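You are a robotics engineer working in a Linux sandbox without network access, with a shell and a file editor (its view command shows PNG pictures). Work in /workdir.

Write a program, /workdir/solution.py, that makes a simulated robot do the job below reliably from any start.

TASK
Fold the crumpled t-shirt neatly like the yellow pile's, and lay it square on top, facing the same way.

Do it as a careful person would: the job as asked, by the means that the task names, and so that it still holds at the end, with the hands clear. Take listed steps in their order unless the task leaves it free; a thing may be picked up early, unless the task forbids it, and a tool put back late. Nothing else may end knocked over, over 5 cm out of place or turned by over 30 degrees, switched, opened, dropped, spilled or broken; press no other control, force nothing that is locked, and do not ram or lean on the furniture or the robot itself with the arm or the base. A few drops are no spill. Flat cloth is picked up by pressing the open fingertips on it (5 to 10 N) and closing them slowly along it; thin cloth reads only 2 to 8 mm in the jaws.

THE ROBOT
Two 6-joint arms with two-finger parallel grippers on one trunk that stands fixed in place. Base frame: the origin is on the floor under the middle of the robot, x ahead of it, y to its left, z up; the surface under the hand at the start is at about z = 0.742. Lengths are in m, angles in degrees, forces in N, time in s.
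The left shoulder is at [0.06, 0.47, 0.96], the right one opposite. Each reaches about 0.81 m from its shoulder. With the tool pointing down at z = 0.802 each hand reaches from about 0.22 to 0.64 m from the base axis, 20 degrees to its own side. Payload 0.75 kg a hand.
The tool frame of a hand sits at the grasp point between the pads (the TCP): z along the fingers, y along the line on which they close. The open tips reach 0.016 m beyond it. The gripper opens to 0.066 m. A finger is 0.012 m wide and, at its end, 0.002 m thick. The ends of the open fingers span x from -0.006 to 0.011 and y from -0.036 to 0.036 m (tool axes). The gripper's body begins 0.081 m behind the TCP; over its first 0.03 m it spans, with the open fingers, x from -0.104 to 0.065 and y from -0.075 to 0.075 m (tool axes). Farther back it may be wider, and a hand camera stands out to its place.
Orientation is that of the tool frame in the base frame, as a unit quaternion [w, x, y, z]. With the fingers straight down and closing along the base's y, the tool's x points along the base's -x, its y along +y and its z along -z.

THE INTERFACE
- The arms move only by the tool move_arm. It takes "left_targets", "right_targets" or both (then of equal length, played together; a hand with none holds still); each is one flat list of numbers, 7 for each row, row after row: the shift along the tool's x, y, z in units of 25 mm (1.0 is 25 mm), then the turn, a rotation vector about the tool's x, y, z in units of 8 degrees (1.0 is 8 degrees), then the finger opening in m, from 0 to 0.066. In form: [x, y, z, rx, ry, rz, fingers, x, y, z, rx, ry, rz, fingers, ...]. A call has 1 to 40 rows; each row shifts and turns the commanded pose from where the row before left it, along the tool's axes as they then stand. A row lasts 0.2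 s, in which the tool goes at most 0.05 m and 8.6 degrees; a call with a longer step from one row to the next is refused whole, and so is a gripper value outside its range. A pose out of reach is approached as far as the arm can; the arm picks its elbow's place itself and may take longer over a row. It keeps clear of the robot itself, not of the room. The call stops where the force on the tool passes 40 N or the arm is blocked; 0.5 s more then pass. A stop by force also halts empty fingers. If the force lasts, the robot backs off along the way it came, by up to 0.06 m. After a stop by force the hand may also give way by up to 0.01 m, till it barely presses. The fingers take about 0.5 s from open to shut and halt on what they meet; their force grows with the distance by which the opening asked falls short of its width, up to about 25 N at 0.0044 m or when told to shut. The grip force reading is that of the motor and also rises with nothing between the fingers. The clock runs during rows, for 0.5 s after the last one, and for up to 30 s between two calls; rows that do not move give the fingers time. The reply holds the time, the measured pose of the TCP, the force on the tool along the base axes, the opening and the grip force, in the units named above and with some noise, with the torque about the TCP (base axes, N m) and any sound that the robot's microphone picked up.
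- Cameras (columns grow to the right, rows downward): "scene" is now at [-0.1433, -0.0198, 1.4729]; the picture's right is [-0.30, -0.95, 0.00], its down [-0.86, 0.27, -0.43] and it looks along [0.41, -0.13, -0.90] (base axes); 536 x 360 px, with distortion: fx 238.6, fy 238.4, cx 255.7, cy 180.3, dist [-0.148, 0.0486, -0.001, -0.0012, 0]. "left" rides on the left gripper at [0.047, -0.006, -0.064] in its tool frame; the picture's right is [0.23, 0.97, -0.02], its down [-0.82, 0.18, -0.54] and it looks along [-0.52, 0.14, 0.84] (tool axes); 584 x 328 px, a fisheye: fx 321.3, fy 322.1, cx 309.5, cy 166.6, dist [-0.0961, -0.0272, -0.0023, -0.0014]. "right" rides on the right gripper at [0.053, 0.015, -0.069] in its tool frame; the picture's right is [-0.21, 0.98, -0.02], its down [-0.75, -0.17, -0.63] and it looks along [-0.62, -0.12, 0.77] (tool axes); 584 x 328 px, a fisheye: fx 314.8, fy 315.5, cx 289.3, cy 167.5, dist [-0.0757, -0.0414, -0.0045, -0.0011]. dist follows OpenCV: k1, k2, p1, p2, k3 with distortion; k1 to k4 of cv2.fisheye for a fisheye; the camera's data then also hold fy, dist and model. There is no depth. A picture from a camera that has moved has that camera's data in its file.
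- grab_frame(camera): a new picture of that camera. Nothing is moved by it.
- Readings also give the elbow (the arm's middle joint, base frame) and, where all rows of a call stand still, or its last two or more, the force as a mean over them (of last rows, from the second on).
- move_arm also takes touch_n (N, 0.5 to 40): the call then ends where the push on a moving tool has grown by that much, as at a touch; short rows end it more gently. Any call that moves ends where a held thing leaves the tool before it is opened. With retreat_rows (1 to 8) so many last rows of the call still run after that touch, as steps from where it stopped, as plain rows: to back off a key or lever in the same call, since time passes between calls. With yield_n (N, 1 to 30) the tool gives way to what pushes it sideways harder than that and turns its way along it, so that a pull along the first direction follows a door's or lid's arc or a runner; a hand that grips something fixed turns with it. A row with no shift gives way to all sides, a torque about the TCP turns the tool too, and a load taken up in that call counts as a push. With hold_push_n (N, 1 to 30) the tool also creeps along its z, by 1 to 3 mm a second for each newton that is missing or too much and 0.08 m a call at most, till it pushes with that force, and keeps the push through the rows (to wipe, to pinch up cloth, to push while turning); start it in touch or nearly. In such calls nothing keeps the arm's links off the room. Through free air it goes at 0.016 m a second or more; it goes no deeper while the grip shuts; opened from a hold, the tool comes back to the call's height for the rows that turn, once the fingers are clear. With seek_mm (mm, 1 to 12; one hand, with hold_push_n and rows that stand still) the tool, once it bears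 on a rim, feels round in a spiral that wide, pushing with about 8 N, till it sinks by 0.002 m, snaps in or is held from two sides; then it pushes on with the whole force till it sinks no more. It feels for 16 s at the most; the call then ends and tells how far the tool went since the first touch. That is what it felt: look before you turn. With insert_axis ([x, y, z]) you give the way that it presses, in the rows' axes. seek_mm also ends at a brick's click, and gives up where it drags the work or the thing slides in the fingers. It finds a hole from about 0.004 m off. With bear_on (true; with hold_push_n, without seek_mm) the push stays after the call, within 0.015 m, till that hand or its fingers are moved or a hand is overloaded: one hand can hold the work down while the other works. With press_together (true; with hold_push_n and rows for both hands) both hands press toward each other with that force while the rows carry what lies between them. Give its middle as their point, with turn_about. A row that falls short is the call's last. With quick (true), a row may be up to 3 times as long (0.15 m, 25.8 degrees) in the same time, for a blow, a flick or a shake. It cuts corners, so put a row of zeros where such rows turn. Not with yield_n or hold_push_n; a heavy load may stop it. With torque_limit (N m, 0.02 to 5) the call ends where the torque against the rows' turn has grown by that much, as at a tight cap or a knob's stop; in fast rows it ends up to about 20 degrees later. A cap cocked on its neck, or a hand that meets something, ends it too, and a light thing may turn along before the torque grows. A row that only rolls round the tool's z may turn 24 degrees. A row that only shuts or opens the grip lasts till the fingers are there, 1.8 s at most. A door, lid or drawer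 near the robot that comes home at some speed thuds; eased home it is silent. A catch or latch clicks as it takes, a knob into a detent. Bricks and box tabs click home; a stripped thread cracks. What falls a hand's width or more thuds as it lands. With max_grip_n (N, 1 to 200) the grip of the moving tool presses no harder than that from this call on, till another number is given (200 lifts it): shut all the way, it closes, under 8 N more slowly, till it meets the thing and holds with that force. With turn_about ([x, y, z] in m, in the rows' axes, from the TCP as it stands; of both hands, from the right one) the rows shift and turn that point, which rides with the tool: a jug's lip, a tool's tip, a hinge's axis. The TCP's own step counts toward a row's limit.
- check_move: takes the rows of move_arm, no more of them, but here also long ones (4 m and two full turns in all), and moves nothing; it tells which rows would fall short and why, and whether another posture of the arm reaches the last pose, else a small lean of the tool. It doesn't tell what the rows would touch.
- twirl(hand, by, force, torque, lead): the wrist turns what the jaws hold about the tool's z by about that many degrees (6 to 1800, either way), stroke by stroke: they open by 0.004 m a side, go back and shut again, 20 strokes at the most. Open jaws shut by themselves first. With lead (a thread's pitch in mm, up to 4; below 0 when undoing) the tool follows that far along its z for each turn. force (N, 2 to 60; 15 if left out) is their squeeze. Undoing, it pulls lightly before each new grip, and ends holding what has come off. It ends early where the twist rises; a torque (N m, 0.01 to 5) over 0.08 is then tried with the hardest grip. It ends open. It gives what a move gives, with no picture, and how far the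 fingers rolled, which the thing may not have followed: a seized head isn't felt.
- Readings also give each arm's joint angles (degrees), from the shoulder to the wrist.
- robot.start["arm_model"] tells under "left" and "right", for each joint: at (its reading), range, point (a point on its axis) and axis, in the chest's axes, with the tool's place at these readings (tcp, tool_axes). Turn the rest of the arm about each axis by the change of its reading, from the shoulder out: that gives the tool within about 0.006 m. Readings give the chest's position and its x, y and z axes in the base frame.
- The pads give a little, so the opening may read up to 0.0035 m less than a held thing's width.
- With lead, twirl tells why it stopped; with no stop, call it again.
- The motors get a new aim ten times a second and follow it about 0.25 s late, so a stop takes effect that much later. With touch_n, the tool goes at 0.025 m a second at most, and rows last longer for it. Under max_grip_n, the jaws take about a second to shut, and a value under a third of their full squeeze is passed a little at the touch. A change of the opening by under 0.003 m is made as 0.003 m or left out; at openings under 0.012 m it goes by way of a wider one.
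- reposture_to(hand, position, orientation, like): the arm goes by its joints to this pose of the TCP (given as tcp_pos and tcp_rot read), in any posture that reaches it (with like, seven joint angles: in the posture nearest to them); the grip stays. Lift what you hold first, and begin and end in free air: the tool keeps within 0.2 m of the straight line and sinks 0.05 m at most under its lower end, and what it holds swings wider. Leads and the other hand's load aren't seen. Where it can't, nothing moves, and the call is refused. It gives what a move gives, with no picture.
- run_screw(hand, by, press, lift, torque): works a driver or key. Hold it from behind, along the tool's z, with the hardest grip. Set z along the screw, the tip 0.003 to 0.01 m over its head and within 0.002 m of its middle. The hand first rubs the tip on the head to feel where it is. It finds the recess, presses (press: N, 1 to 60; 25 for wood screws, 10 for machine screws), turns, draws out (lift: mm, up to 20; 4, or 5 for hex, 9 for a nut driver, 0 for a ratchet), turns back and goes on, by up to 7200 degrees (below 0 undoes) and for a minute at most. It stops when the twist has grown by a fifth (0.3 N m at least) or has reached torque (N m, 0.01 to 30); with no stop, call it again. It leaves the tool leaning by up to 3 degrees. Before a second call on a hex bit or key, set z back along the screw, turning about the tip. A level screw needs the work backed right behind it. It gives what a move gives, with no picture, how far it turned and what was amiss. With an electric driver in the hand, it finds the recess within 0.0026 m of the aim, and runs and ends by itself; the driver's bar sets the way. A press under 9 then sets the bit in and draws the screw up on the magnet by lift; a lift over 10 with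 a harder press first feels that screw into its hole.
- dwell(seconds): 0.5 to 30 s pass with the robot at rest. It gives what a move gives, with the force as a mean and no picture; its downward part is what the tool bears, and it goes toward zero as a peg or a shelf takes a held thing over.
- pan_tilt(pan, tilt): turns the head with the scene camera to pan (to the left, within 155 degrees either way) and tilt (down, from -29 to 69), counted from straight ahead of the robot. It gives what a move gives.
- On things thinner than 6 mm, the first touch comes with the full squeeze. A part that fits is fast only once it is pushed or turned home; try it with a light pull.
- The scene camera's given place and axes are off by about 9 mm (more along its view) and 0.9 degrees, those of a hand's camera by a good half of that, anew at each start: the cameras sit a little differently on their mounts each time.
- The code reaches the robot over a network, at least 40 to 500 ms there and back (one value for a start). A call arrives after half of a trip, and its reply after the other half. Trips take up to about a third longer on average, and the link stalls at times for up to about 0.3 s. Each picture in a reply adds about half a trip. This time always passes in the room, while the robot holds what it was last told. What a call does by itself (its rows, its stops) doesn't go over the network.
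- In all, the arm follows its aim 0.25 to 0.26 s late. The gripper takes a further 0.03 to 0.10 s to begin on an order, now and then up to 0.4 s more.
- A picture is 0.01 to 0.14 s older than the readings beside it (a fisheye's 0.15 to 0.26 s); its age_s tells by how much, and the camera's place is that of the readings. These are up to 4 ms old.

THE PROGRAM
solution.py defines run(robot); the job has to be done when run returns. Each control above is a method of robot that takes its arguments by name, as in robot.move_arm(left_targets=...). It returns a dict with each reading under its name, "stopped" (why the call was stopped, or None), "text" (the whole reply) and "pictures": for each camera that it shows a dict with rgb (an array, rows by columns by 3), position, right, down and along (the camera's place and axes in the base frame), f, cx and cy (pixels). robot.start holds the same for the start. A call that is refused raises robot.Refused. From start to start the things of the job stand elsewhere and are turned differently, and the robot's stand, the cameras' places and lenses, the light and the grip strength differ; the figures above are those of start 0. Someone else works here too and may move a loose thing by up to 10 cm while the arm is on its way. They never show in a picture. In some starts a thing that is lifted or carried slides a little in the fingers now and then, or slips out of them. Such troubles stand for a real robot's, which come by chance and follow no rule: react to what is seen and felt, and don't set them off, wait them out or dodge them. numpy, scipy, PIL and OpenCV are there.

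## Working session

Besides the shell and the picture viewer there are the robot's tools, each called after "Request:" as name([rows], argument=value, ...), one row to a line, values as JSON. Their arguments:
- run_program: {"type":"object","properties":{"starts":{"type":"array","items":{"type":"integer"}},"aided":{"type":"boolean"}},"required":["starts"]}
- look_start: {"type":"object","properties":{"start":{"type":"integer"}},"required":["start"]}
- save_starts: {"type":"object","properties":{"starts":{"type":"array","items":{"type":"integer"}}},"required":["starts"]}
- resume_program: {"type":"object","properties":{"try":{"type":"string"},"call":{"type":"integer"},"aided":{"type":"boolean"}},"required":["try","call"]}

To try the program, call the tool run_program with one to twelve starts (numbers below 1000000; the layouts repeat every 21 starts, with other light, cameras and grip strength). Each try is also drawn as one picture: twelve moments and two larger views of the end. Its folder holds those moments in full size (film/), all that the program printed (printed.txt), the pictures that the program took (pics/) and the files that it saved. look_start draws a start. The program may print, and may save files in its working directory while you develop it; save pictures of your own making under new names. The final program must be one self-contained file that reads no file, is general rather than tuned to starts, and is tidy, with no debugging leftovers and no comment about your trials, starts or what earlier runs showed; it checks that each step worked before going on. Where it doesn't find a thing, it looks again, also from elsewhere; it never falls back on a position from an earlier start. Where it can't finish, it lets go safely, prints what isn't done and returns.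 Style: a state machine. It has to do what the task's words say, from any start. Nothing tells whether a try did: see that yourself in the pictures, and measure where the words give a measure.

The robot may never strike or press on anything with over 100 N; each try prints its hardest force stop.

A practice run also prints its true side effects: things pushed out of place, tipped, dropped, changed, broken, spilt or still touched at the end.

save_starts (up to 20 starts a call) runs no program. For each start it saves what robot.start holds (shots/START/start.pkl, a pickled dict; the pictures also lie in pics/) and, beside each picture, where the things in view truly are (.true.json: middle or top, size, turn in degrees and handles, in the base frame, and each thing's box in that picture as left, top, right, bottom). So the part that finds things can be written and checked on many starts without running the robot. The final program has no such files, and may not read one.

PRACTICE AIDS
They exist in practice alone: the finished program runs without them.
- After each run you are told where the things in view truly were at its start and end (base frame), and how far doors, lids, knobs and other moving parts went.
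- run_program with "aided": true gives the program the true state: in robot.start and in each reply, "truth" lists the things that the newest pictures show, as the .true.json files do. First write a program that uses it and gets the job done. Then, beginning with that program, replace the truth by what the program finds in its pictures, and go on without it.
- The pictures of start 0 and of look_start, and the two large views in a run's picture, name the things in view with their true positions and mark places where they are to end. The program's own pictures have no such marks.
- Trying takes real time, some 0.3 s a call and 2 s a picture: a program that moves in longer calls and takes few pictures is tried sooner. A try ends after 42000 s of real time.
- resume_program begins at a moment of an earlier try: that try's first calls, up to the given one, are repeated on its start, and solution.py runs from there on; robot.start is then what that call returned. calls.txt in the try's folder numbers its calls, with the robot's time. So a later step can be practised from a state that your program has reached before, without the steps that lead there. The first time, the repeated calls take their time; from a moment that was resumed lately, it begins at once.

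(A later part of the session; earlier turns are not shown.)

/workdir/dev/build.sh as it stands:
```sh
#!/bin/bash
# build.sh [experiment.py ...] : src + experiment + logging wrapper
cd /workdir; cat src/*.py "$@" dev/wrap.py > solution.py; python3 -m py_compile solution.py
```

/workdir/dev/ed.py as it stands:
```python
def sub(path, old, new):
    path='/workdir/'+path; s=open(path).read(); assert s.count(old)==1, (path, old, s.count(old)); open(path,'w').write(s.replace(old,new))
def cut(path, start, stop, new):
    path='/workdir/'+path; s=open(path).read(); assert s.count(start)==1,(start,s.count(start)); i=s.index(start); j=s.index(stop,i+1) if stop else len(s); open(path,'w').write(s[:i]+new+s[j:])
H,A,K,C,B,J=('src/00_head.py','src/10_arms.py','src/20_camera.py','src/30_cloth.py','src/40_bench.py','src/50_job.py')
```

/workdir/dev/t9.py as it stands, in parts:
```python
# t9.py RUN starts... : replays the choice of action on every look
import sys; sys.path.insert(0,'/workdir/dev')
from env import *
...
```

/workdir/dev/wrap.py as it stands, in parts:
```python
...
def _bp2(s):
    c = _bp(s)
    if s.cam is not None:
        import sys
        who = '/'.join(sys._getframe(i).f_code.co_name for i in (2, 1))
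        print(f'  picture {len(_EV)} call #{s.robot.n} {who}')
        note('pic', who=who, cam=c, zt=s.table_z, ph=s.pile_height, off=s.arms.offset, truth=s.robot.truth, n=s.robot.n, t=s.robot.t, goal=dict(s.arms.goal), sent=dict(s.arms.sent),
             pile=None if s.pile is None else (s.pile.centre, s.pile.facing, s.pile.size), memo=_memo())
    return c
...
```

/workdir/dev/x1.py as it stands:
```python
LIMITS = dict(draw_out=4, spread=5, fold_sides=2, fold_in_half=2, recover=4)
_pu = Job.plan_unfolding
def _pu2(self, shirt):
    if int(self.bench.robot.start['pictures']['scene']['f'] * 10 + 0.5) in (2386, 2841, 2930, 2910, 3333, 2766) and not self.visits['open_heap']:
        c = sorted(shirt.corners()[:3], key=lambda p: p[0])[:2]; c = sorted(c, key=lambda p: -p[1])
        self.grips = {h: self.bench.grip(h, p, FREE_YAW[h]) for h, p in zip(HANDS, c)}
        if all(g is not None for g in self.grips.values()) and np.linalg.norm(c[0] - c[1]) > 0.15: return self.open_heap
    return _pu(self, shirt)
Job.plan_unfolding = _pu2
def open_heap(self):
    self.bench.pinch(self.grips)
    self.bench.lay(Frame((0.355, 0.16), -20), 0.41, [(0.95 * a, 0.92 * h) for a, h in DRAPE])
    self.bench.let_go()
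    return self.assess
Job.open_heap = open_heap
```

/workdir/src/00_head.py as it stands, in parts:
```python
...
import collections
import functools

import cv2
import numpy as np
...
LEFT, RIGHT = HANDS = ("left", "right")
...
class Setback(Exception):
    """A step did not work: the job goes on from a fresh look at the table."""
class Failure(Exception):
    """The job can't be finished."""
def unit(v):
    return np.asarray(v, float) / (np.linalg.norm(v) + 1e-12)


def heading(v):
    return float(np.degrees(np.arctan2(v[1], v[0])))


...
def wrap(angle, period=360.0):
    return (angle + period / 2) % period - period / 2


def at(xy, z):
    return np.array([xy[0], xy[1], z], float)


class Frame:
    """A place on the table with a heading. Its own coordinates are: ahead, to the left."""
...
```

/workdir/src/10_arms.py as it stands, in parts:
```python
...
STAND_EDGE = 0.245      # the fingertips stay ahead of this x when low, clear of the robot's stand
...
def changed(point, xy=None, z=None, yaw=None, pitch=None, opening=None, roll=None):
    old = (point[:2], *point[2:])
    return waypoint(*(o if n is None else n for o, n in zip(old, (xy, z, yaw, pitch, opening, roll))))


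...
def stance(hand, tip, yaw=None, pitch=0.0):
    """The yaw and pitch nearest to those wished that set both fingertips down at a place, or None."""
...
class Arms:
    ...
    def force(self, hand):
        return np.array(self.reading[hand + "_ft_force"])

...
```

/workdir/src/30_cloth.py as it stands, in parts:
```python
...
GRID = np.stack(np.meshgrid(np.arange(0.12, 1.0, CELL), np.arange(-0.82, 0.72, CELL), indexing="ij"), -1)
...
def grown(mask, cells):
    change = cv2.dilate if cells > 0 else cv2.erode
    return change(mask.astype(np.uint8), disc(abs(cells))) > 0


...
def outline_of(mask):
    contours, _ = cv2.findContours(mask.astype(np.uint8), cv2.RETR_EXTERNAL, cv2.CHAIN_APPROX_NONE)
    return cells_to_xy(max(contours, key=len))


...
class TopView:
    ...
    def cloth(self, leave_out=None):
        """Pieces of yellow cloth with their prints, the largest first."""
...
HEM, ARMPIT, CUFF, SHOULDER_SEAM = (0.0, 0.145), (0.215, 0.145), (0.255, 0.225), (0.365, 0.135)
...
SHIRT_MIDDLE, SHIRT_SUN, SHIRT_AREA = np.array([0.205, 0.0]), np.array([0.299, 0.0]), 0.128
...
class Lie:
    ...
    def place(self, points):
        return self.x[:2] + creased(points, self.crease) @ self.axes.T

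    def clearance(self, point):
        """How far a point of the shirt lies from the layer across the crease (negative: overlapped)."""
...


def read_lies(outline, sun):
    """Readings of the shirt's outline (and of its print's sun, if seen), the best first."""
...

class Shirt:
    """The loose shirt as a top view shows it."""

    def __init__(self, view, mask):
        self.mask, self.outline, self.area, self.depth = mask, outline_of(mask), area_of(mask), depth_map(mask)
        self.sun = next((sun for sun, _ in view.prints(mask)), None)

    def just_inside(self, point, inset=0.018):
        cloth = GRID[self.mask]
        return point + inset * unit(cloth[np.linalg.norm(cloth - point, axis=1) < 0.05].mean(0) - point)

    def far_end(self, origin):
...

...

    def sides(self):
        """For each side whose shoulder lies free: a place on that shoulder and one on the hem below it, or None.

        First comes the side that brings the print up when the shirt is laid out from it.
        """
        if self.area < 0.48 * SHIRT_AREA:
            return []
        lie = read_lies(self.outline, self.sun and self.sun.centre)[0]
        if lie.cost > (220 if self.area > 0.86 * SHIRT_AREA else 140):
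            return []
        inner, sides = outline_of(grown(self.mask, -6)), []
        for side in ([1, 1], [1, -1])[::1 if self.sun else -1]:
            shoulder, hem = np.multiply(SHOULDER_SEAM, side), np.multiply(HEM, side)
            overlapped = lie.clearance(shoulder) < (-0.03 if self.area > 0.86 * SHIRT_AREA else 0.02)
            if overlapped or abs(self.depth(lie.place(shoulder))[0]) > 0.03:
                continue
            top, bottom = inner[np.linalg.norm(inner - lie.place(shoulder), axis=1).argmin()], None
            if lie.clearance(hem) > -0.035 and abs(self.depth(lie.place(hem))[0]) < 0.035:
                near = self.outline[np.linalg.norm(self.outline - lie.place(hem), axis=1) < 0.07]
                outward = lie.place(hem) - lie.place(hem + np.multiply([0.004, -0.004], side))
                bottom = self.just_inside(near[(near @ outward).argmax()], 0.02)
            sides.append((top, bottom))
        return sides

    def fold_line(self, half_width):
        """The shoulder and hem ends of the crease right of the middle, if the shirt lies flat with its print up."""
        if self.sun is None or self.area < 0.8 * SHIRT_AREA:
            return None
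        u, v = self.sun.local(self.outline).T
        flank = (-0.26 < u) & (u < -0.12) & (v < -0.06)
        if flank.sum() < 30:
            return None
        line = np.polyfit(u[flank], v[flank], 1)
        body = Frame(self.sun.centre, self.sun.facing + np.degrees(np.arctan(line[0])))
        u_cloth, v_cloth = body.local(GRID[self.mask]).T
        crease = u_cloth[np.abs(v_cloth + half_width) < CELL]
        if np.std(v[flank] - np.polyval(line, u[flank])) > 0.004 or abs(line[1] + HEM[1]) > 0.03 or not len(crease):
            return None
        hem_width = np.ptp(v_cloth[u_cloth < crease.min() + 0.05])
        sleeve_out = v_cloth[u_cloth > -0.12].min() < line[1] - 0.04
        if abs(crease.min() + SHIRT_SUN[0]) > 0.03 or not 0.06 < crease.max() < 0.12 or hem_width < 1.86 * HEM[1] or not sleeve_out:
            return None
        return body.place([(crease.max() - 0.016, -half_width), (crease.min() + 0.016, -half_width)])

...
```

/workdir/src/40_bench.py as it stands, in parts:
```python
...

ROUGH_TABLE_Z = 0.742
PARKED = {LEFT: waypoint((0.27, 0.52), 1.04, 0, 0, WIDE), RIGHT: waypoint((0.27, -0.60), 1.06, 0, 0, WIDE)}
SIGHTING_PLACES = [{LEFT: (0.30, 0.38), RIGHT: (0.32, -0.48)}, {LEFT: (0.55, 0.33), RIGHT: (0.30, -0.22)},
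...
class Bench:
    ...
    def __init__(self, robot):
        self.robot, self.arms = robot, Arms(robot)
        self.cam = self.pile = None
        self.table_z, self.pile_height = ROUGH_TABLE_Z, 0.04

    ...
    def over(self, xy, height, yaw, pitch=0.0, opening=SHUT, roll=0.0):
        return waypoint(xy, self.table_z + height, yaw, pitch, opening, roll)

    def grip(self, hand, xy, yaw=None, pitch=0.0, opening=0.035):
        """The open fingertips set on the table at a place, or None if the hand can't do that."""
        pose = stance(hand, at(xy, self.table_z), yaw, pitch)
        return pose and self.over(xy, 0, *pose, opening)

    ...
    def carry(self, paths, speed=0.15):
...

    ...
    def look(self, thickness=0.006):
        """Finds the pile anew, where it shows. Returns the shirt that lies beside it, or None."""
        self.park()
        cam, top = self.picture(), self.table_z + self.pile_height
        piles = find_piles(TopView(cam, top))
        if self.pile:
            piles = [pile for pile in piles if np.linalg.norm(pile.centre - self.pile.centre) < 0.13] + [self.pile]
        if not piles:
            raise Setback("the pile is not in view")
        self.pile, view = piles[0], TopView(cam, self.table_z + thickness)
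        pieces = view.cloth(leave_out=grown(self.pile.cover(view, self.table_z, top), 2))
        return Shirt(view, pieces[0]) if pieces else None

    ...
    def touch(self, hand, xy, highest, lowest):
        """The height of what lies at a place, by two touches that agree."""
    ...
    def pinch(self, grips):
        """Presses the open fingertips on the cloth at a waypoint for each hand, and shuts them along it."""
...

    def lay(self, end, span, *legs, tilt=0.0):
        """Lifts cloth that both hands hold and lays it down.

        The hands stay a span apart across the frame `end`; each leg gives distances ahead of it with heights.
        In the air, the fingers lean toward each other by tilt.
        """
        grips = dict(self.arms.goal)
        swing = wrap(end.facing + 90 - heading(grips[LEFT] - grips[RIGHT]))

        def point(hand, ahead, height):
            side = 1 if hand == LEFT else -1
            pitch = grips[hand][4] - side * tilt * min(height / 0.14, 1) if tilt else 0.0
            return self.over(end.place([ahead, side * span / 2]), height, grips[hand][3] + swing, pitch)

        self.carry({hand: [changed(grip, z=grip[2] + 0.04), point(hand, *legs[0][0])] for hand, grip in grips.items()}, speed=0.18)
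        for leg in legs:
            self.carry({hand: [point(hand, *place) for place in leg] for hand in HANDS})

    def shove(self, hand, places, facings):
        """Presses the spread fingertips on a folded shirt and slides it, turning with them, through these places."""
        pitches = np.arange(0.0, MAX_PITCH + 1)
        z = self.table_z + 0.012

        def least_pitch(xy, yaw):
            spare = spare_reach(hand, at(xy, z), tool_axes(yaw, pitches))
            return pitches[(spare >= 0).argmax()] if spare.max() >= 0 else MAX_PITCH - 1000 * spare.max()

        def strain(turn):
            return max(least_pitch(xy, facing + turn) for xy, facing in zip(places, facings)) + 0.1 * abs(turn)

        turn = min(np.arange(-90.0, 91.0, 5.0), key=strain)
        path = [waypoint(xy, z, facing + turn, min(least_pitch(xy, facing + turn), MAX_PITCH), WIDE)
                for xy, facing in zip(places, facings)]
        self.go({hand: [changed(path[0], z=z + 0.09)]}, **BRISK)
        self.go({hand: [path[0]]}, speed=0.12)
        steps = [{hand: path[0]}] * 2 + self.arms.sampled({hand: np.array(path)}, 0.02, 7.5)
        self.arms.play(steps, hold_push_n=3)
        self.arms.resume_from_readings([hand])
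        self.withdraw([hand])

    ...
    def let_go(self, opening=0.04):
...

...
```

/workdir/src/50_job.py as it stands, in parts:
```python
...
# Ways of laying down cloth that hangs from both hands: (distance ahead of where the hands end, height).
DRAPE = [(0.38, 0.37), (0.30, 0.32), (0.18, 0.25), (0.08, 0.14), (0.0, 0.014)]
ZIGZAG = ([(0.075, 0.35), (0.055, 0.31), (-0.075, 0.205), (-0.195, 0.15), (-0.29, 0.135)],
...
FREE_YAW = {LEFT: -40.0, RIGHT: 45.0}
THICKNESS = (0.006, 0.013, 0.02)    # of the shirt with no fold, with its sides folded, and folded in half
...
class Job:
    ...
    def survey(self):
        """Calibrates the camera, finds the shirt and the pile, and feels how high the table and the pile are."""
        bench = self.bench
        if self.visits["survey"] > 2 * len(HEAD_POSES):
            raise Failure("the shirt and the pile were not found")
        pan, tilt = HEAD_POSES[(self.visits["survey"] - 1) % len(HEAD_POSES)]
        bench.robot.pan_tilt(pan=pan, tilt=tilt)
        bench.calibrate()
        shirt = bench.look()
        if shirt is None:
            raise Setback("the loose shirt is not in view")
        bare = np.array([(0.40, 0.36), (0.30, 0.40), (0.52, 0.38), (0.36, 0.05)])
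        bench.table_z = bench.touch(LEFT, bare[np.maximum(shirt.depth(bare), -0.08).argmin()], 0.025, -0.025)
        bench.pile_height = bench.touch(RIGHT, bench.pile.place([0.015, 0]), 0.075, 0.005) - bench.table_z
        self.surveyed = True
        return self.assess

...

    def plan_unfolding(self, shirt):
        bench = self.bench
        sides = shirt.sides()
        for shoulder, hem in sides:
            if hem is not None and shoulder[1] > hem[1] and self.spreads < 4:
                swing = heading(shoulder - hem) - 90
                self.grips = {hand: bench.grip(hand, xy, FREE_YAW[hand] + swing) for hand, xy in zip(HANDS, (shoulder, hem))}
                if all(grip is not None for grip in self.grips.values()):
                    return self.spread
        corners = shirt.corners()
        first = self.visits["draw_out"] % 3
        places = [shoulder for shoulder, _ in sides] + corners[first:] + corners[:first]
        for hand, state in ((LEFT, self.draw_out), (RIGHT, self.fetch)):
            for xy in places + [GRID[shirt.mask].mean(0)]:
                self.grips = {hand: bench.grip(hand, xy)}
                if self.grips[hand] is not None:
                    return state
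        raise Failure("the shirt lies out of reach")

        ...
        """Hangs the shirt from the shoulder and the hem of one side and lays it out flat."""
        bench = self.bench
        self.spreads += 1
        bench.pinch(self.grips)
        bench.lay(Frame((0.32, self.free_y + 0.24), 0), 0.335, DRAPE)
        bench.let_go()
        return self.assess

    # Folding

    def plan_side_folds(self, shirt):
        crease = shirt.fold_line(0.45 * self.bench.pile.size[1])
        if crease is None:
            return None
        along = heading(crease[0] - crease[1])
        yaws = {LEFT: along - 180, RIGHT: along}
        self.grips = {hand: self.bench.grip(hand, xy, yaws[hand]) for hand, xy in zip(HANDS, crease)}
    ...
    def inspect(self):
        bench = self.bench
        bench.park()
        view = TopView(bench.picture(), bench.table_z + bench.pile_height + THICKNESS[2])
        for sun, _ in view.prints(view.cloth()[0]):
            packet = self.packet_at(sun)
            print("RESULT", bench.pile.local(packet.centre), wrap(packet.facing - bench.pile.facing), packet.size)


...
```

```bash
cd /workdir && cat > /tmp/e.py <<'EOF'
import sys; sys.path.insert(0,'/workdir/dev')
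from ed import *
sub(H,"import functools\n","import functools\nimport itertools\n")
cut(C,"    def sides(self):","    def fold_line(",'''    def side_corners(self):
        """The two of the sharpest corners that lie farthest to either side, the left one first."""
        pairs = itertools.combinations(self.corners()[:3], 2)
        pair = max(pairs, key=lambda p: 2 * abs(p[0][1] - p[1][1]) + np.linalg.norm(p[0] - p[1]))
        return sorted(pair, key=lambda corner: -corner[1])

    def sides(self):
        """Both sides, if the outline can be read. Laying the shirt out from the first one brings its print up."""
        if self.area < 0.48 * SHIRT_AREA:
            return []
        lie, flat = read_lies(self.outline, self.sun and self.sun.centre)[0], self.area > 0.86 * SHIRT_AREA
        if lie.cost > (220 if flat else 140):
            return []
        inner = outline_of(grown(self.mask, -6))

        def free(point, clearance):
            return lie.clearance(point) > clearance and abs(self.depth(lie.place(point))[0]) < 0.035

        def nearest(point):
            return inner[np.linalg.norm(inner - lie.place(point), axis=1).argmin()]

        def tip(point, inward):
            near = self.outline[np.linalg.norm(self.outline - lie.place(point), axis=1) < 0.07]
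            return self.just_inside(near[(near @ (lie.place(point) - lie.place(point + 0.004 * inward))).argmax()], 0.02)

        return [Side(nearest(SHOULDER_SEAM * s) if free(SHOULDER_SEAM * s, -0.03 if flat else 0.02) else None,
                     tip(CUFF * s, [0, -1] * s) if free(CUFF * s, -0.035) else None,
                     tip(HEM * s, [1, -1] * s) if free(HEM * s, -0.035) else None)
                for s in np.array([[1, 1], [1, -1]])[::1 if self.sun else -1]]

''')
sub(C,"class Shirt:\n","""# Places to pinch along one side of the shirt; None where that part doesn't lie free.
Side = collections.namedtuple("Side", "shoulder cuff hem")


class Shirt:
""")
cut(B,"    def lay(self","    def shove(",'''    def pull(self):
        """How hard cloth draws the two hands together."""
        arms = self.arms
        return (arms.force(RIGHT) - arms.force(LEFT)) @ unit(arms.tip(LEFT) - arms.tip(RIGHT)) / 2

    def lay(self, end, span, *legs, tilt=0.0):
        """Lifts cloth that both hands hold and lays it down.

        The hands stay a span apart across the frame `end`, or less if the cloth is taut before that.
        Each leg gives distances ahead of that frame with heights. In the air, the fingers lean toward each other by tilt.
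        """
        grips = dict(self.arms.goal)
        swing = wrap(end.facing + 90 - heading(grips[LEFT] - grips[RIGHT]))
        apart = min(span, np.linalg.norm(grips[LEFT][:2] - grips[RIGHT][:2]) + 0.04)

        def point(hand, ahead, height):
            side = 1 if hand == LEFT else -1
            pitch = grips[hand][4] - side * tilt * min(height / 0.14, 1) if tilt else 0.0
            return self.over(end.place([ahead, side * apart / 2]), height, grips[hand][3] + swing, pitch)

        self.carry({hand: [changed(grip, z=grip[2] + 0.04), point(hand, *legs[0][0])] for hand, grip in grips.items()}, speed=0.18)
        while apart < span and self.pull() < 7:
            apart = min(span, apart + 0.04)
            self.carry({hand: [point(hand, *legs[0][0])] for hand in HANDS})
        for leg in legs:
            self.carry({hand: [point(hand, *place) for place in leg] for hand in HANDS})

''')
sub(B,"self.table_z, self.pile_height = ROUGH_TABLE_Z, 0.04","self.table_z = ROUGH_TABLE_Z")
sub(B,"ROUGH_TABLE_Z = 0.742\n","ROUGH_TABLE_Z, PILE_HEIGHT = 0.742, 0.04\n")
sub(B,"self.table_z + self.pile_height","self.table_z + PILE_HEIGHT")
sub(J,"bench.table_z + bench.pile_height + THICKNESS[2]","bench.table_z + PILE_HEIGHT + THICKNESS[2]")
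sub(J,"        bench.pile_height = bench.touch(RIGHT, bench.pile.place([0.015, 0]), 0.075, 0.005) - bench.table_z\n","")
sub(J,"feels how high the table and the pile are","feels how high the table is")
sub(J,"DRAPE = [(0.38, 0.37), (0.30, 0.32), (0.18, 0.25), (0.08, 0.14), (0.0, 0.014)]","DRAPE = np.array([(0.38, 0.37), (0.30, 0.32), (0.18, 0.25), (0.08, 0.14), (0.0, 0.014)])")
cut(J,"    def plan_unfolding(","    # Folding",'''    def plan_pair(self, left, right):
        """Chooses a grip for each hand at these places. Tells whether both can be taken."""
        if left is None or right is None:
            return False
        swing = wrap(heading(left - right) - 90)
        self.grips = {hand: self.bench.grip(hand, xy, FREE_YAW[hand] + swing) for hand, xy in zip(HANDS, (left, right))}
        return abs(swing) < 110 and np.linalg.norm(left - right) > 0.15 and all(g is not None for g in self.grips.values())

    def plan_unfolding(self, shirt):
        if shirt.area < 0.4 * SHIRT_AREA and self.visits["open_heap"] < 3 and self.plan_pair(*shirt.side_corners()):
            return self.open_heap
        sides = shirt.sides()
        if self.spreads < 5:
            if any(self.plan_pair(side.shoulder, side.hem) for side in sides):
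                return self.spread
            if any(self.plan_pair(side.cuff, side.hem) for side in sides):
                return self.spread_by_cuff
        corners = shirt.corners()
        first = self.visits["draw_out"] % 3
        places = [side.shoulder for side in sides if side.shoulder is not None] + corners[first:] + corners[:first]
        for hand, state in ((LEFT, self.draw_out), (RIGHT, self.fetch)):
            for xy in places + [GRID[shirt.mask].mean(0)]:
                self.grips = {hand: self.bench.grip(hand, xy)}
                if self.grips[hand] is not None:
                    return state
        raise Failure("the shirt lies out of reach")

    def lay_out(self, end, span, drape):
        self.bench.pinch(self.grips)
        self.bench.lay(end, span, drape)
        self.bench.let_go()
        return self.assess

    def open_heap(self):
        """Lifts the heap by a corner on each side, draws the two apart and lays it down."""
        return self.lay_out(Frame((0.355, 0.16), -20), 0.41, DRAPE * [0.95, 0.92])

    def spread(self):
        """Hangs the shirt from the shoulder and the hem of one side and lays it out flat."""
        self.spreads += 1
        return self.lay_out(Frame((0.32, self.free_y + 0.24), 0), 0.335, DRAPE)

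    def spread_by_cuff(self):
        """The same from the cuff, where the shoulder lies on other cloth."""
        self.spreads += 1
        return self.lay_out(Frame((0.29, self.free_y + 0.24), 0), 0.26, DRAPE * [1.15, 1.08])

    def fetch(self):
        """Brings the shirt to where the left hand reaches it."""
        bench = self.bench
        bench.pinch(self.grips)
        lifted = changed(bench.arms.goal[RIGHT], z=bench.table_z + 0.3)
        bench.carry({RIGHT: [lifted, bench.over((0.42, 0.1), 0.4, 55), bench.over((0.42, 0.1), 0.08, 55)]})
        bench.let_go()
        return self.assess

    def draw_out(self):
        """Hangs the shirt from one corner and trails it along the table, so that the opposite corner lies farthest."""
        bench = self.bench
        self.spreads = 0
        bench.pinch(self.grips)
        lifted = changed(bench.arms.goal[LEFT], z=bench.table_z + 0.1)
        bench.carry({LEFT: [lifted, bench.over((0.44, self.free_y + 0.06), 0.52, -55)]}, speed=0.22)
        bench.carry({LEFT: [bench.over((0.44, self.free_y + 0.55), 0.04, -55)]}, speed=0.22)
        return self.stretch

    def stretch(self):
        """Takes the trailing corner as well and lays the shirt out between the two."""
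        bench = self.bench
        held, shirt = bench.arms.tip(LEFT)[:2], bench.look()
        grip = shirt and bench.grip(RIGHT, shirt.far_end(held), FREE_YAW[RIGHT])
        if grip is None or np.linalg.norm(grip[:2] - held) < 0.2:
            raise Setback("the trailing corner can't be taken")
        self.grips = {RIGHT: grip}
        return self.lay_out(Frame((0.355, 0.16), -20), np.linalg.norm(grip[:2] - held), DRAPE * [0.95, 0.92])

''')
sub(B,'''        pose = stance(hand, at(xy, self.table_z), yaw, pitch)
        return pose''','''        if STAND_EDGE - 0.02 < xy[0] < STAND_EDGE:
            xy = (STAND_EDGE, xy[1])
        pose = stance(hand, at(xy, self.table_z), yaw, pitch)
        return pose''')
sub('dev/wrap.py',"ph=s.pile_height","ph=PILE_HEIGHT")
EOF
python3 /tmp/e.py && echo "LIMITS = dict(draw_out=2, spread=4, spread_by_cuff=3, fold_sides=2, fold_in_half=2, recover=4)" > dev/x1.py && dev/build.sh dev/x1.py && python3 dev/t9.py 029_{0,2,4,7,11,19}:1:3 029_{1,3,5,8,12,13}:1 && python3 dev/mock.py 029_0:1 029_0:3 007_4:14 007_4:17 | grep -v "^  *$" | cut -c1-150 | tail -90
```

```text
       r goal [  0.29   -0.048   0.827 105.96    0.   ] err [-0. -0.  0.] F [0.5, -0.8, -0.3] w 0.04 0.0 J [51, 13, 0, 81, 0, 87, 51]
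STATE assess call 23 wall 2
  #24 t=44.2 w=2 rows=9 {'quick': True} ['']
       l goal [0.27 0.52 1.04 0.   0.  ] err [ 0.  0. -0.] F [0.6, -0.5, -0.3] w 0.04 0.1 J [41, 10, 0, 89, 0, 82, 41]
       r goal [ 0.27 -0.6   1.06  0.    0.  ] err [ 0. -0.  0.] F [0.5, -0.8, -0.3] w 0.04 0.0 J [51, 13, 0, 81, 0, 87, 51]
  picture 4 call #25 look/_bp2
STATE spread call 25 wall 3
  pinch {'left': array([  0.595,   0.275,   0.742, -35.347,   0.   ,   0.035,   0.   ]), 'right': array([ 0.632, -0.178,  0.742, 39.653, 18.   ,  0.03
  #26 t=46.4 w=3 rows=8 {'quick': True} ['']
       l goal [  0.595   0.275   0.842 -35.347   0.   ] err [ 0.  0. -0.] F [0.6, -0.5, -0.3] w 0.035 0.1 J [41, 10, 0, 89, 0, 82, 41]
       r goal [ 0.632 -0.178  0.842 39.653 18.   ] err [-0. -0.  0.] F [0.5, -0.8, -0.3] w 0.035 0.0 J [51, 13, 0, 81, 0, 87, 51]
  #27 t=47.4 w=3 rows=2  ['']
       l goal [  0.595   0.275   0.772 -35.347   0.   ] err [ 0.  0. -0.] F [0.6, -0.5, -0.3] w 0.035 0.1 J [41, 10, 0, 89, 0, 82, 41]
       r goal [ 0.632 -0.178  0.772 39.653 18.   ] err [-0. -0.  0.] F [0.5, -0.8, -0.3] w 0.035 0.0 J [51, 13, 0, 81, 0, 87, 51]
  #28 t=48.4 w=3 rows=2  ['']
       l goal [  0.592   0.276   0.745 -35.347   0.   ] err [ 0.  0. -0.] F [0.6, -0.5, -0.3] w 0.035 0.1 J [41, 10, 0, 89, 0, 82, 41]
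       r goal [ 0.629 -0.179  0.745 39.653 18.   ] err [-0. -0.  0.] F [0.5, -0.8, -0.3] w 0.035 0.0 J [51, 13, 0, 81, 0, 87, 51]
  #29 t=50.2 w=3 rows=6 {'hold_push_n': 6} ['']
       l goal [  0.592   0.276   0.745 -35.347   0.   ] err [ 0.  0. -0.] F [0.6, -0.5, -0.3] w 0.004 0.1 J [41, 10, 0, 89, 0, 82, 41]
       r goal [ 0.629 -0.179  0.745 39.653 18.   ] err [-0. -0.  0.] F [0.5, -0.8, -0.3] w 0.004 0.0 J [51, 13, 0, 81, 0, 87, 51]
  #30 t=53.0 w=3 rows=11  ['']
       l goal [  0.7     0.25    1.112 -39.994   0.   ] err [0. 0. 0.] F [0.6, -0.5, -0.3] w 0.004 0.1 J [41, 10, 0, 89, 0, 82, 41]
       r goal [ 0.7   -0.085  1.112 35.006  0.   ] err [0. 0. 0.] F [0.5, -0.8, -0.3] w 0.004 0.0 J [51, 13, 0, 81, 0, 87, 51]
  #31 t=57.4 w=3 rows=19  ['']
       l goal [  0.32    0.25    0.756 -39.994   0.   ] err [0. 0. 0.] F [0.6, -0.5, -0.3] w 0.004 0.1 J [41, 10, 0, 89, 0, 82, 41]
       r goal [ 0.32  -0.085  0.756 35.006  0.   ] err [0. 0. 0.] F [0.5, -0.8, -0.3] w 0.004 0.0 J [51, 13, 0, 81, 0, 87, 51]
  #32 t=58.6 w=3 rows=3  ['']
       l goal [  0.32    0.25    0.826 -39.994   0.   ] err [0. 0. 0.] F [0.6, -0.5, -0.3] w 0.04 0.1 J [41, 10, 0, 89, 0, 82, 41]
       r goal [ 0.32  -0.085  0.826 35.006  0.   ] err [0. 0. 0.] F [0.5, -0.8, -0.3] w 0.04 0.0 J [51, 13, 0, 81, 0, 87, 51]
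STATE assess call 32 wall 3
  #33 t=60.8 w=3 rows=8 {'quick': True} ['']
       l goal [0.27 0.52 1.04 0.   0.  ] err [0. 0. 0.] F [0.6, -0.5, -0.3] w 0.04 0.1 J [41, 10, 0, 89, 0, 82, 41]
       r goal [ 0.27 -0.6   1.06  0.    0.  ] err [-0. -0.  0.] F [0.5, -0.8, -0.3] w 0.04 0.0 J [51, 13, 0, 81, 0, 87, 51]
  picture 6 call #34 look/_bp2
STATE spread call 34 wall 4
  pinch {'left': array([  0.272,   0.258,   0.742, -42.314,   0.   ,   0.035,   0.   ]), 'right': array([ 0.256, -0.153,  0.742, 42.686,  0.   ,  0.03
  #35 t=62.8 w=4 rows=7 {'quick': True} ['']
       l goal [  0.272   0.258   0.842 -42.314   0.   ] err [0. 0. 0.] F [0.6, -0.5, -0.3] w 0.035 0.1 J [41, 10, 0, 89, 0, 82, 41]
       r goal [ 0.256 -0.153  0.842 42.686  0.   ] err [-0.  0.  0.] F [0.5, -0.8, -0.3] w 0.035 0.0 J [51, 13, 0, 81, 0, 87, 51]
  #36 t=63.8 w=4 rows=2  ['']
       l goal [  0.272   0.258   0.772 -42.314   0.   ] err [0. 0. 0.] F [0.6, -0.5, -0.3] w 0.035 0.1 J [41, 10, 0, 89, 0, 82, 41]
       r goal [ 0.256 -0.153  0.772 42.686  0.   ] err [-0.  0.  0.] F [0.5, -0.8, -0.3] w 0.035 0.0 J [51, 13, 0, 81, 0, 87, 51]
  #37 t=64.8 w=4 rows=2  ['']
       l goal [  0.27    0.26    0.745 -42.314   0.   ] err [0. 0. 0.] F [0.6, -0.5, -0.3] w 0.035 0.1 J [41, 10, 0, 89, 0, 82, 41]
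       r goal [ 0.254 -0.155  0.745 42.686  0.   ] err [-0.  0.  0.] F [0.5, -0.8, -0.3] w 0.035 0.0 J [51, 13, 0, 81, 0, 87, 51]
  #38 t=66.6 w=4 rows=6 {'hold_push_n': 6} ['']
       l goal [  0.27    0.26    0.745 -42.314   0.   ] err [0. 0. 0.] F [0.6, -0.5, -0.3] w 0.004 0.1 J [41, 10, 0, 89, 0, 82, 41]
       r goal [ 0.254 -0.155  0.745 42.686  0.   ] err [-0.  0.  0.] F [0.5, -0.8, -0.3] w 0.004 0.0 J [51, 13, 0, 81, 0, 87, 51]
  #39 t=71.0 w=4 rows=19  ['']
       l goal [  0.7     0.25    1.112 -40.101   0.   ] err [0. 0. 0.] F [0.6, -0.5, -0.3] w 0.004 0.1 J [41, 10, 0, 89, 0, 82, 41]
       r goal [ 0.7   -0.085  1.112 44.899  0.   ] err [0. 0. 0.] F [0.5, -0.8, -0.3] w 0.004 0.0 J [51, 13, 0, 81, 0, 87, 51]
  #40 t=75.4 w=4 rows=19  ['']
       l goal [  0.32    0.25    0.756 -40.101   0.   ] err [0. 0. 0.] F [0.6, -0.5, -0.3] w 0.004 0.1 J [41, 10, 0, 89, 0, 82, 41]
       r goal [ 0.32  -0.085  0.756 44.899  0.   ] err [ 0. -0.  0.] F [0.5, -0.8, -0.3] w 0.004 0.0 J [51, 13, 0, 81, 0, 87, 51]
  #41 t=76.6 w=4 rows=3  ['']
       l goal [  0.32    0.25    0.826 -40.101   0.   ] err [0. 0. 0.] F [0.6, -0.5, -0.3] w 0.04 0.1 J [41, 10, 0, 89, 0, 82, 41]
       r goal [ 0.32  -0.085  0.826 44.899  0.   ] err [ 0. -0.  0.] F [0.5, -0.8, -0.3] w 0.04 0.0 J [51, 13, 0, 81, 0, 87, 51]
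STATE assess call 41 wall 4
  #42 t=78.8 w=4 rows=8 {'quick': True} ['']
       l goal [0.27 0.52 1.04 0.   0.  ] err [0. 0. 0.] F [0.6, -0.5, -0.3] w 0.04 0.1 J [41, 10, 0, 89, 0, 82, 41]
       r goal [ 0.27 -0.6   1.06  0.    0.  ] err [ 0. -0.  0.] F [0.5, -0.8, -0.3] w 0.04 0.0 J [51, 13, 0, 81, 0, 87, 51]
Traceback (most recent call last):
  File "/workdir/solution.py", line 1177, in run
    try: _run(_Proxy(robot))
         ~~~~^^^^^^^^^^^^^^^
  File "/workdir/solution.py", line 1104, in run
    job.run()
    ~~~~~~~^^
  File "/workdir/solution.py", line 883, in run
    state = state()
  File "/workdir/solution.py", line 1164, in g
    return f(s)
  File "/workdir/solution.py", line 915, in assess
    shirt = self.bench.look(THICKNESS[self.folds])
  File "/workdir/solution.py", line 710, in look
    cam, top = self.picture(), self.table_z + PILE_HEIGHT
               ~~~~~~~~~~~~^^
  File "/workdir/solution.py", line 1142, in _bp2
    c = _bp(s)
  File "/workdir/solution.py", line 677, in picture
    picture = self.robot.grab_frame(camera="scene")["pictures"]["scene"]
              ~~~~~~~~~~~~~~~~~~~~~^^^^^^^^^^^^^^^^
  File "/workdir/solution.py", line 1124, in g
    r = f(**k); s.n += 1; s.t = r.get('t', s.t)
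  File "/workdir/dev/mock.py", line 23, in grab_frame
    s.i+=1; return dict(s.r,pictures={'scene':pics[s.i-1]['cam']})
                                              ~~~~^^^^^^^
IndexError: list index out of range
```

View /workdir/m1.png

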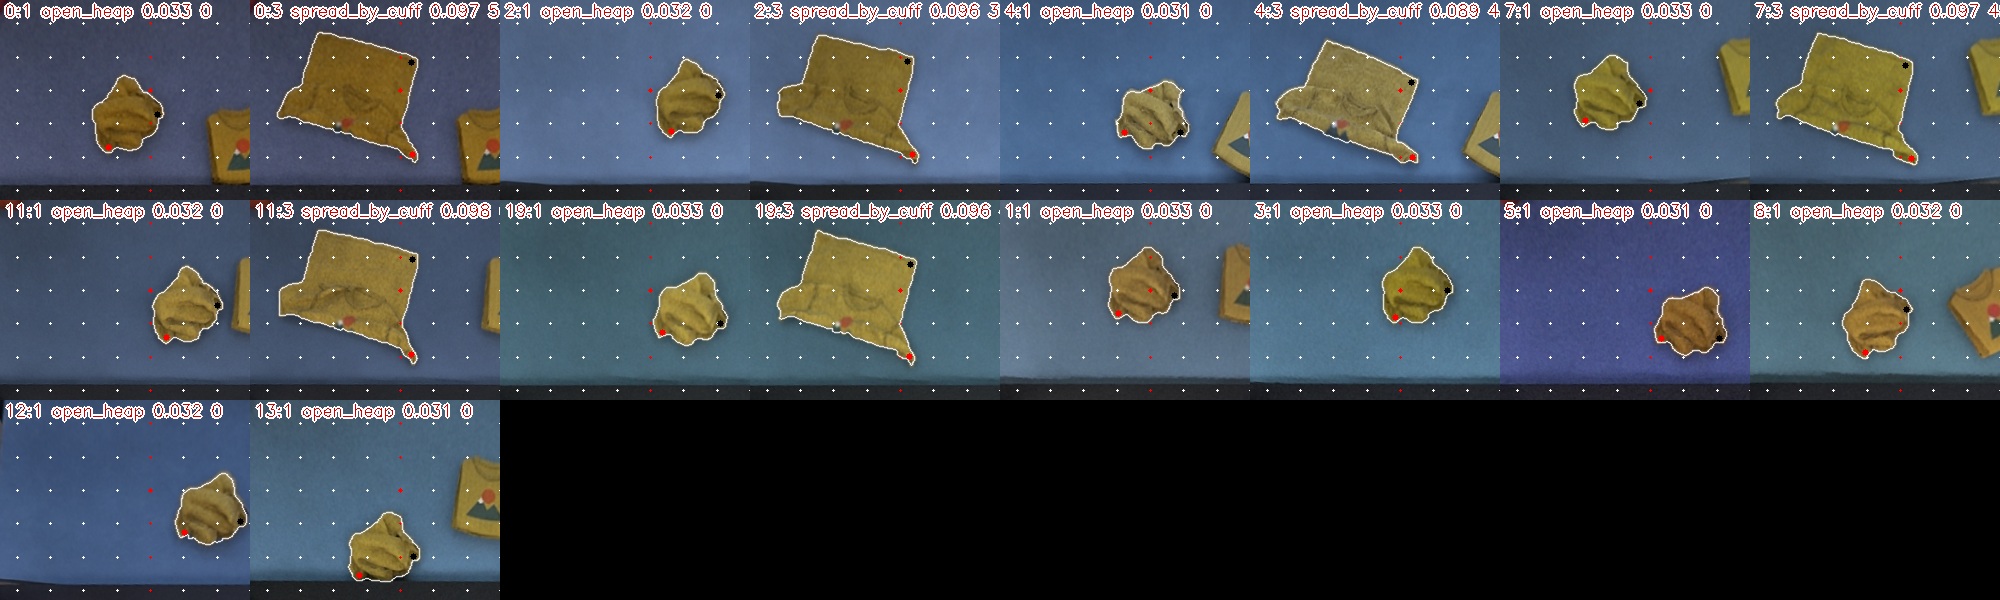

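Request:
run_program(starts=[0,1,2,3,4,5,7,8,11,12,13,19], aided=true)

```text
start 0: the program ran to its end; ended at 304 s after 147 calls; force stops 0; side effects: none; picture: runs/030_start0/film.png
truly, at the start (base frame, m): yellow souvenir t-shirt middle [0.412, 0.068, 0.77], its own corners (two of the hem, then the upper outer ends) [[0.347, 0.073, 0.744], [0.392, -0.007, 0.744], [0.427, -0.027, 0.743], [0.352, 0.14, 0.743]], the middle of its top edge [0.514, 0.068, 0.744], 20% lying open; folded yellow t-shirt middle [0.323, -0.268, 0.773], turned -83.0 degrees; folded yellow t-shirt middle [0.335, -0.26, 0.752], turned -86.0 degrees
truly, at the end (base frame, m): yellow souvenir t-shirt middle [0.337, -0.282, 0.797], its own corners (two of the hem, then the upper outer ends) [[0.427, -0.257, 0.793], [0.429, -0.302, 0.791], [0.368, -0.233, 0.806], [0.403, -0.312, 0.796]], the middle of its top edge [0.443, -0.266, 0.788], 24% lying open; folded yellow t-shirt middle [0.322, -0.268, 0.773], turned -83.0 degrees

start 1: the program ran to its end; ended at 130 s after 61 calls; force stops 0; side effects: none; picture: runs/030_start1/film.png
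truly, at the start (base frame, m): yellow souvenir t-shirt middle [0.494, 0.022, 0.767], its own corners (two of the hem, then the upper outer ends) [[0.432, 0.045, 0.741], [0.454, -0.044, 0.741], [0.482, -0.074, 0.74], [0.456, 0.108, 0.74]], the middle of its top edge [0.592, -0.006, 0.741], 20% lying open; folded yellow t-shirt middle [0.505, -0.301, 0.77], turned -95.0 degrees; folded yellow t-shirt middle [0.515, -0.304, 0.749], turned -98.0 degrees
truly, at the end (base frame, m): yellow souvenir t-shirt middle [0.471, 0.077, 0.747], its own corners (two of the hem, then the upper outer ends) [[0.479, -0.09, 0.741], [0.295, -0.067, 0.741], [0.289, 0.21, 0.748], [0.732, 0.105, 0.746]], the middle of its top edge [0.497, 0.084, 0.746], 68% lying open

start 2: the program ran to its end; ended at 129 s after 61 calls; force stops 0; side effects: none; picture: runs/030_start2/film.png
truly, at the start (base frame, m): yellow souvenir t-shirt middle [0.459, -0.115, 0.768], its own corners (two of the hem, then the upper outer ends) [[0.394, -0.113, 0.741], [0.443, -0.19, 0.741], [0.479, -0.209, 0.741], [0.396, -0.045, 0.741]], the middle of its top edge [0.561, -0.11, 0.741], 20% lying open; folded yellow t-shirt middle [0.445, -0.505, 0.771], turned -88.0 degrees; folded yellow t-shirt middle [0.458, -0.496, 0.75], turned -90.0 degrees
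truly, at the end (base frame, m): yellow souvenir t-shirt middle [0.471, 0.077, 0.749], its own corners (two of the hem, then the upper outer ends) [[0.555, -0.152, 0.748], [0.288, -0.082, 0.747], [0.272, 0.19, 0.76], [0.689, 0.104, 0.741]], the middle of its top edge [0.505, 0.09, 0.759], 72% lying open; folded yellow t-shirt middle [0.445, -0.505, 0.771], turned -88.0 degrees; folded yellow t-shirt middle [0.458, -0.496, 0.75], turned -90.0 degrees

start 3: the program ran to its end; ended at 120 s after 61 calls; force stops 0; side effects: none; picture: runs/030_start3/film.png
truly, at the start (base frame, m): yellow souvenir t-shirt middle [0.492, -0.047, 0.765], its own corners (two of the hem, then the upper outer ends) [[0.428, -0.035, 0.739], [0.464, -0.119, 0.739], [0.496, -0.144, 0.738], [0.441, 0.031, 0.738]], the middle of its top edge [0.593, -0.059, 0.739], 21% lying open
truly, at the end (base frame, m): yellow souvenir t-shirt middle [0.475, 0.086, 0.746], its own corners (two of the hem, then the upper outer ends) [[0.516, -0.113, 0.739], [0.316, -0.076, 0.739], [0.283, 0.215, 0.738], [0.686, 0.153, 0.742]], the middle of its top edge [0.488, 0.071, 0.743], 60% lying open; folded yellow t-shirt middle [0.543, -0.426, 0.768], turned -88.0 degrees

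start 4: the program ran to its end; ended at 283 s after 123 calls; force stops 0; side effects: none; picture: runs/030_start4/film.png
truly, at the start (base frame, m): yellow souvenir t-shirt middle [0.408, -0.011, 0.765], its own corners (two of the hem, then the upper outer ends) [[0.357, 0.03, 0.739], [0.35, -0.061, 0.739], [0.367, -0.098, 0.738], [0.4, 0.082, 0.738]], the middle of its top edge [0.493, -0.068, 0.739], 20% lying open; folded yellow t-shirt middle [0.351, -0.306, 0.768], turned -118.0 degrees; folded yellow t-shirt middle [0.359, -0.303, 0.747], turned -121.0 degrees
truly, at the end (base frame, m): yellow souvenir t-shirt middle [0.442, 0.097, 0.745], its own corners (two of the hem, then the upper outer ends) [[0.346, -0.114, 0.741], [0.545, -0.113, 0.739], [0.593, 0.154, 0.738], [0.443, 0.218, 0.748]], the middle of its top edge [0.389, 0.285, 0.739], 72% lying open; folded yellow t-shirt middle [0.351, -0.306, 0.768], turned -118.0 degrees; folded yellow t-shirt middle [0.359, -0.303, 0.747], turned -121.0 degrees

start 5: the program ran to its end; ended at 144 s after 61 calls; force stops 0; side effects: none; picture: runs/030_start5/film.png
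truly, at the start (base frame, m): yellow souvenir t-shirt middle [0.392, -0.124, 0.76], its own corners (two of the hem, then the upper outer ends) [[0.342, -0.082, 0.734], [0.333, -0.174, 0.734], [0.35, -0.211, 0.733], [0.385, -0.031, 0.733]], the middle of its top edge [0.476, -0.182, 0.734], 21% lying open; folded yellow t-shirt middle [0.386, -0.427, 0.763], turned -93.0 degrees; folded yellow t-shirt middle [0.396, -0.427, 0.742], turned -96.0 degrees
truly, at the end (base frame, m): yellow souvenir t-shirt middle [0.462, 0.082, 0.742], its own corners (two of the hem, then the upper outer ends) [[0.474, -0.093, 0.734], [0.287, -0.07, 0.734], [0.279, 0.217, 0.742], [0.664, 0.12, 0.739]], the middle of its top edge [0.456, 0.054, 0.739], 58% lying open; folded yellow t-shirt middle [0.386, -0.427, 0.763], turned -93.0 degrees; folded yellow t-shirt middle [0.396, -0.427, 0.742], turned -96.0 degrees

start 7: the program ran to its end; ended at 374 s after 174 calls; force stops 0; side effects: none; picture: runs/030_start7/film.png
truly, at the start (base frame, m): yellow souvenir t-shirt middle [0.469, 0.124, 0.776], its own corners (two of the hem, then the upper outer ends) [[0.408, 0.147, 0.749], [0.429, 0.057, 0.749], [0.457, 0.028, 0.749], [0.432, 0.209, 0.749]], the middle of its top edge [0.567, 0.095, 0.749], 20% lying open
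truly, at the end (base frame, m): yellow souvenir t-shirt middle [0.418, 0.092, 0.779], its own corners (two of the hem, then the upper outer ends) [[0.375, 0.133, 0.749], [0.397, 0.043, 0.749], [0.431, 0.097, 0.754], [0.385, 0.086, 0.772]], the middle of its top edge [0.418, 0.142, 0.765], 24% lying open

start 8: the program ran to its end; ended at 294 s after 136 calls; force stops 0; side effects: none; picture: runs/030_start8/film.png
truly, at the start (base frame, m): yellow souvenir t-shirt middle [0.403, 0.071, 0.76], its own corners (two of the hem, then the upper outer ends) [[0.339, 0.062, 0.734], [0.4, -0.006, 0.734], [0.439, -0.019, 0.733], [0.33, 0.129, 0.733]], the middle of its top edge [0.503, 0.092, 0.734], 20% lying open; folded yellow t-shirt middle [0.424, -0.266, 0.763], turned -56.0 degrees; folded yellow t-shirt middle [0.429, -0.261, 0.742], turned -59.0 degrees
truly, at the end (base frame, m): yellow souvenir t-shirt middle [0.425, -0.226, 0.788], its own corners (two of the hem, then the upper outer ends) [[0.442, -0.123, 0.77], [0.511, -0.19, 0.781], [0.428, -0.167, 0.8], [0.491, -0.169, 0.781]], the middle of its top edge [0.472, -0.13, 0.776], 25% lying open

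start 11: the program ran to its end; ended at 239 s after 100 calls; force stops 0; side effects: none; picture: runs/030_start11/film.png
truly, at the start (base frame, m): yellow souvenir t-shirt middle [0.437, -0.104, 0.776], its own corners (two of the hem, then the upper outer ends) [[0.372, -0.097, 0.75], [0.414, -0.178, 0.75], [0.449, -0.2, 0.749], [0.38, -0.03, 0.749]], the middle of its top edge [0.538, -0.108, 0.75], 21% lying open; folded yellow t-shirt middle [0.47, -0.344, 0.779], turned -95.0 degrees; folded yellow t-shirt middle [0.48, -0.346, 0.758], turned -98.0 degrees
truly, at the end (base frame, m): yellow souvenir t-shirt middle [0.437, 0.093, 0.754], its own corners (two of the hem, then the upper outer ends) [[0.559, -0.112, 0.759], [0.308, -0.113, 0.773], [0.406, 0.217, 0.754], [0.652, 0.173, 0.764]], the middle of its top edge [0.436, 0.274, 0.75], 74% lying open; folded yellow t-shirt middle [0.47, -0.344, 0.779], turned -95.0 degrees

start 12: the program ran to its end; ended at 131 s after 61 calls; force stops 0; side effects: none; picture: runs/030_start12/film.png
truly, at the start (base frame, m): yellow souvenir t-shirt middle [0.426, -0.182, 0.767], its own corners (two of the hem, then the upper outer ends) [[0.369, -0.15, 0.741], [0.377, -0.242, 0.741], [0.4, -0.275, 0.74], [0.402, -0.092, 0.74]], the middle of its top edge [0.518, -0.225, 0.741], 20% lying open; folded yellow t-shirt middle [0.4, -0.508, 0.771], turned -92.0 degrees; folded yellow t-shirt middle [0.412, -0.503, 0.749], turned -94.0 degrees
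truly, at the end (base frame, m): yellow souvenir t-shirt middle [0.427, 0.089, 0.749], its own corners (two of the hem, then the upper outer ends) [[0.288, -0.083, 0.747], [0.554, -0.117, 0.741], [0.528, 0.075, 0.75], [0.306, 0.224, 0.752]], the middle of its top edge [0.41, 0.13, 0.741], 60% lying open; folded yellow t-shirt middle [0.4, -0.508, 0.771], turned -92.0 degrees; folded yellow t-shirt middle [0.412, -0.503, 0.749], turned -94.0 degrees

start 13: the program ran to its end; ended at 101 s after 59 calls; force stops 0; side effects: none; picture: runs/030_start13/film.png
truly, at the start (base frame, m): yellow souvenir t-shirt middle [0.305, 0.049, 0.759], its own corners (two of the hem, then the upper outer ends) [[0.244, 0.071, 0.733], [0.266, -0.018, 0.733], [0.295, -0.047, 0.733], [0.267, 0.134, 0.733]], the middle of its top edge [0.404, 0.022, 0.733], 20% lying open; folded yellow t-shirt middle [0.463, -0.258, 0.763], turned -100.0 degrees; folded yellow t-shirt middle [0.473, -0.259, 0.741], turned -102.0 degrees
truly, at the end (base frame, m): yellow souvenir t-shirt middle [0.573, 0.141, 0.742], its own corners (two of the hem, then the upper outer ends) [[0.59, -0.037, 0.733], [0.484, -0.026, 0.733], [0.402, 0.243, 0.739], [0.789, 0.2, 0.733]], the middle of its top edge [0.598, 0.147, 0.739], 63% lying open

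start 19: the program ran to its end; ended at 117 s after 61 calls; force stops 0; side effects: none; picture: runs/030_start19/film.png
truly, at the start (base frame, m): yellow souvenir t-shirt middle [0.427, -0.122, 0.771], its own corners (two of the hem, then the upper outer ends) [[0.37, -0.088, 0.745], [0.376, -0.18, 0.745], [0.398, -0.214, 0.744], [0.405, -0.031, 0.744]], the middle of its top edge [0.518, -0.167, 0.745], 21% lying open; folded yellow t-shirt middle [0.304, -0.479, 0.774], turned -103.0 degrees; folded yellow t-shirt middle [0.314, -0.483, 0.753], turned -106.0 degrees
truly, at the end (base frame, m): yellow souvenir t-shirt middle [0.479, 0.081, 0.749], its own corners (two of the hem, then the upper outer ends) [[0.551, -0.113, 0.747], [0.297, -0.085, 0.745], [0.286, 0.204, 0.744], [0.716, 0.123, 0.744]], the middle of its top edge [0.508, 0.093, 0.75], 68% lying open; folded yellow t-shirt middle [0.304, -0.479, 0.774], turned -103.0 degrees; folded yellow t-shirt middle [0.314, -0.483, 0.753], turned -106.0 degrees
```

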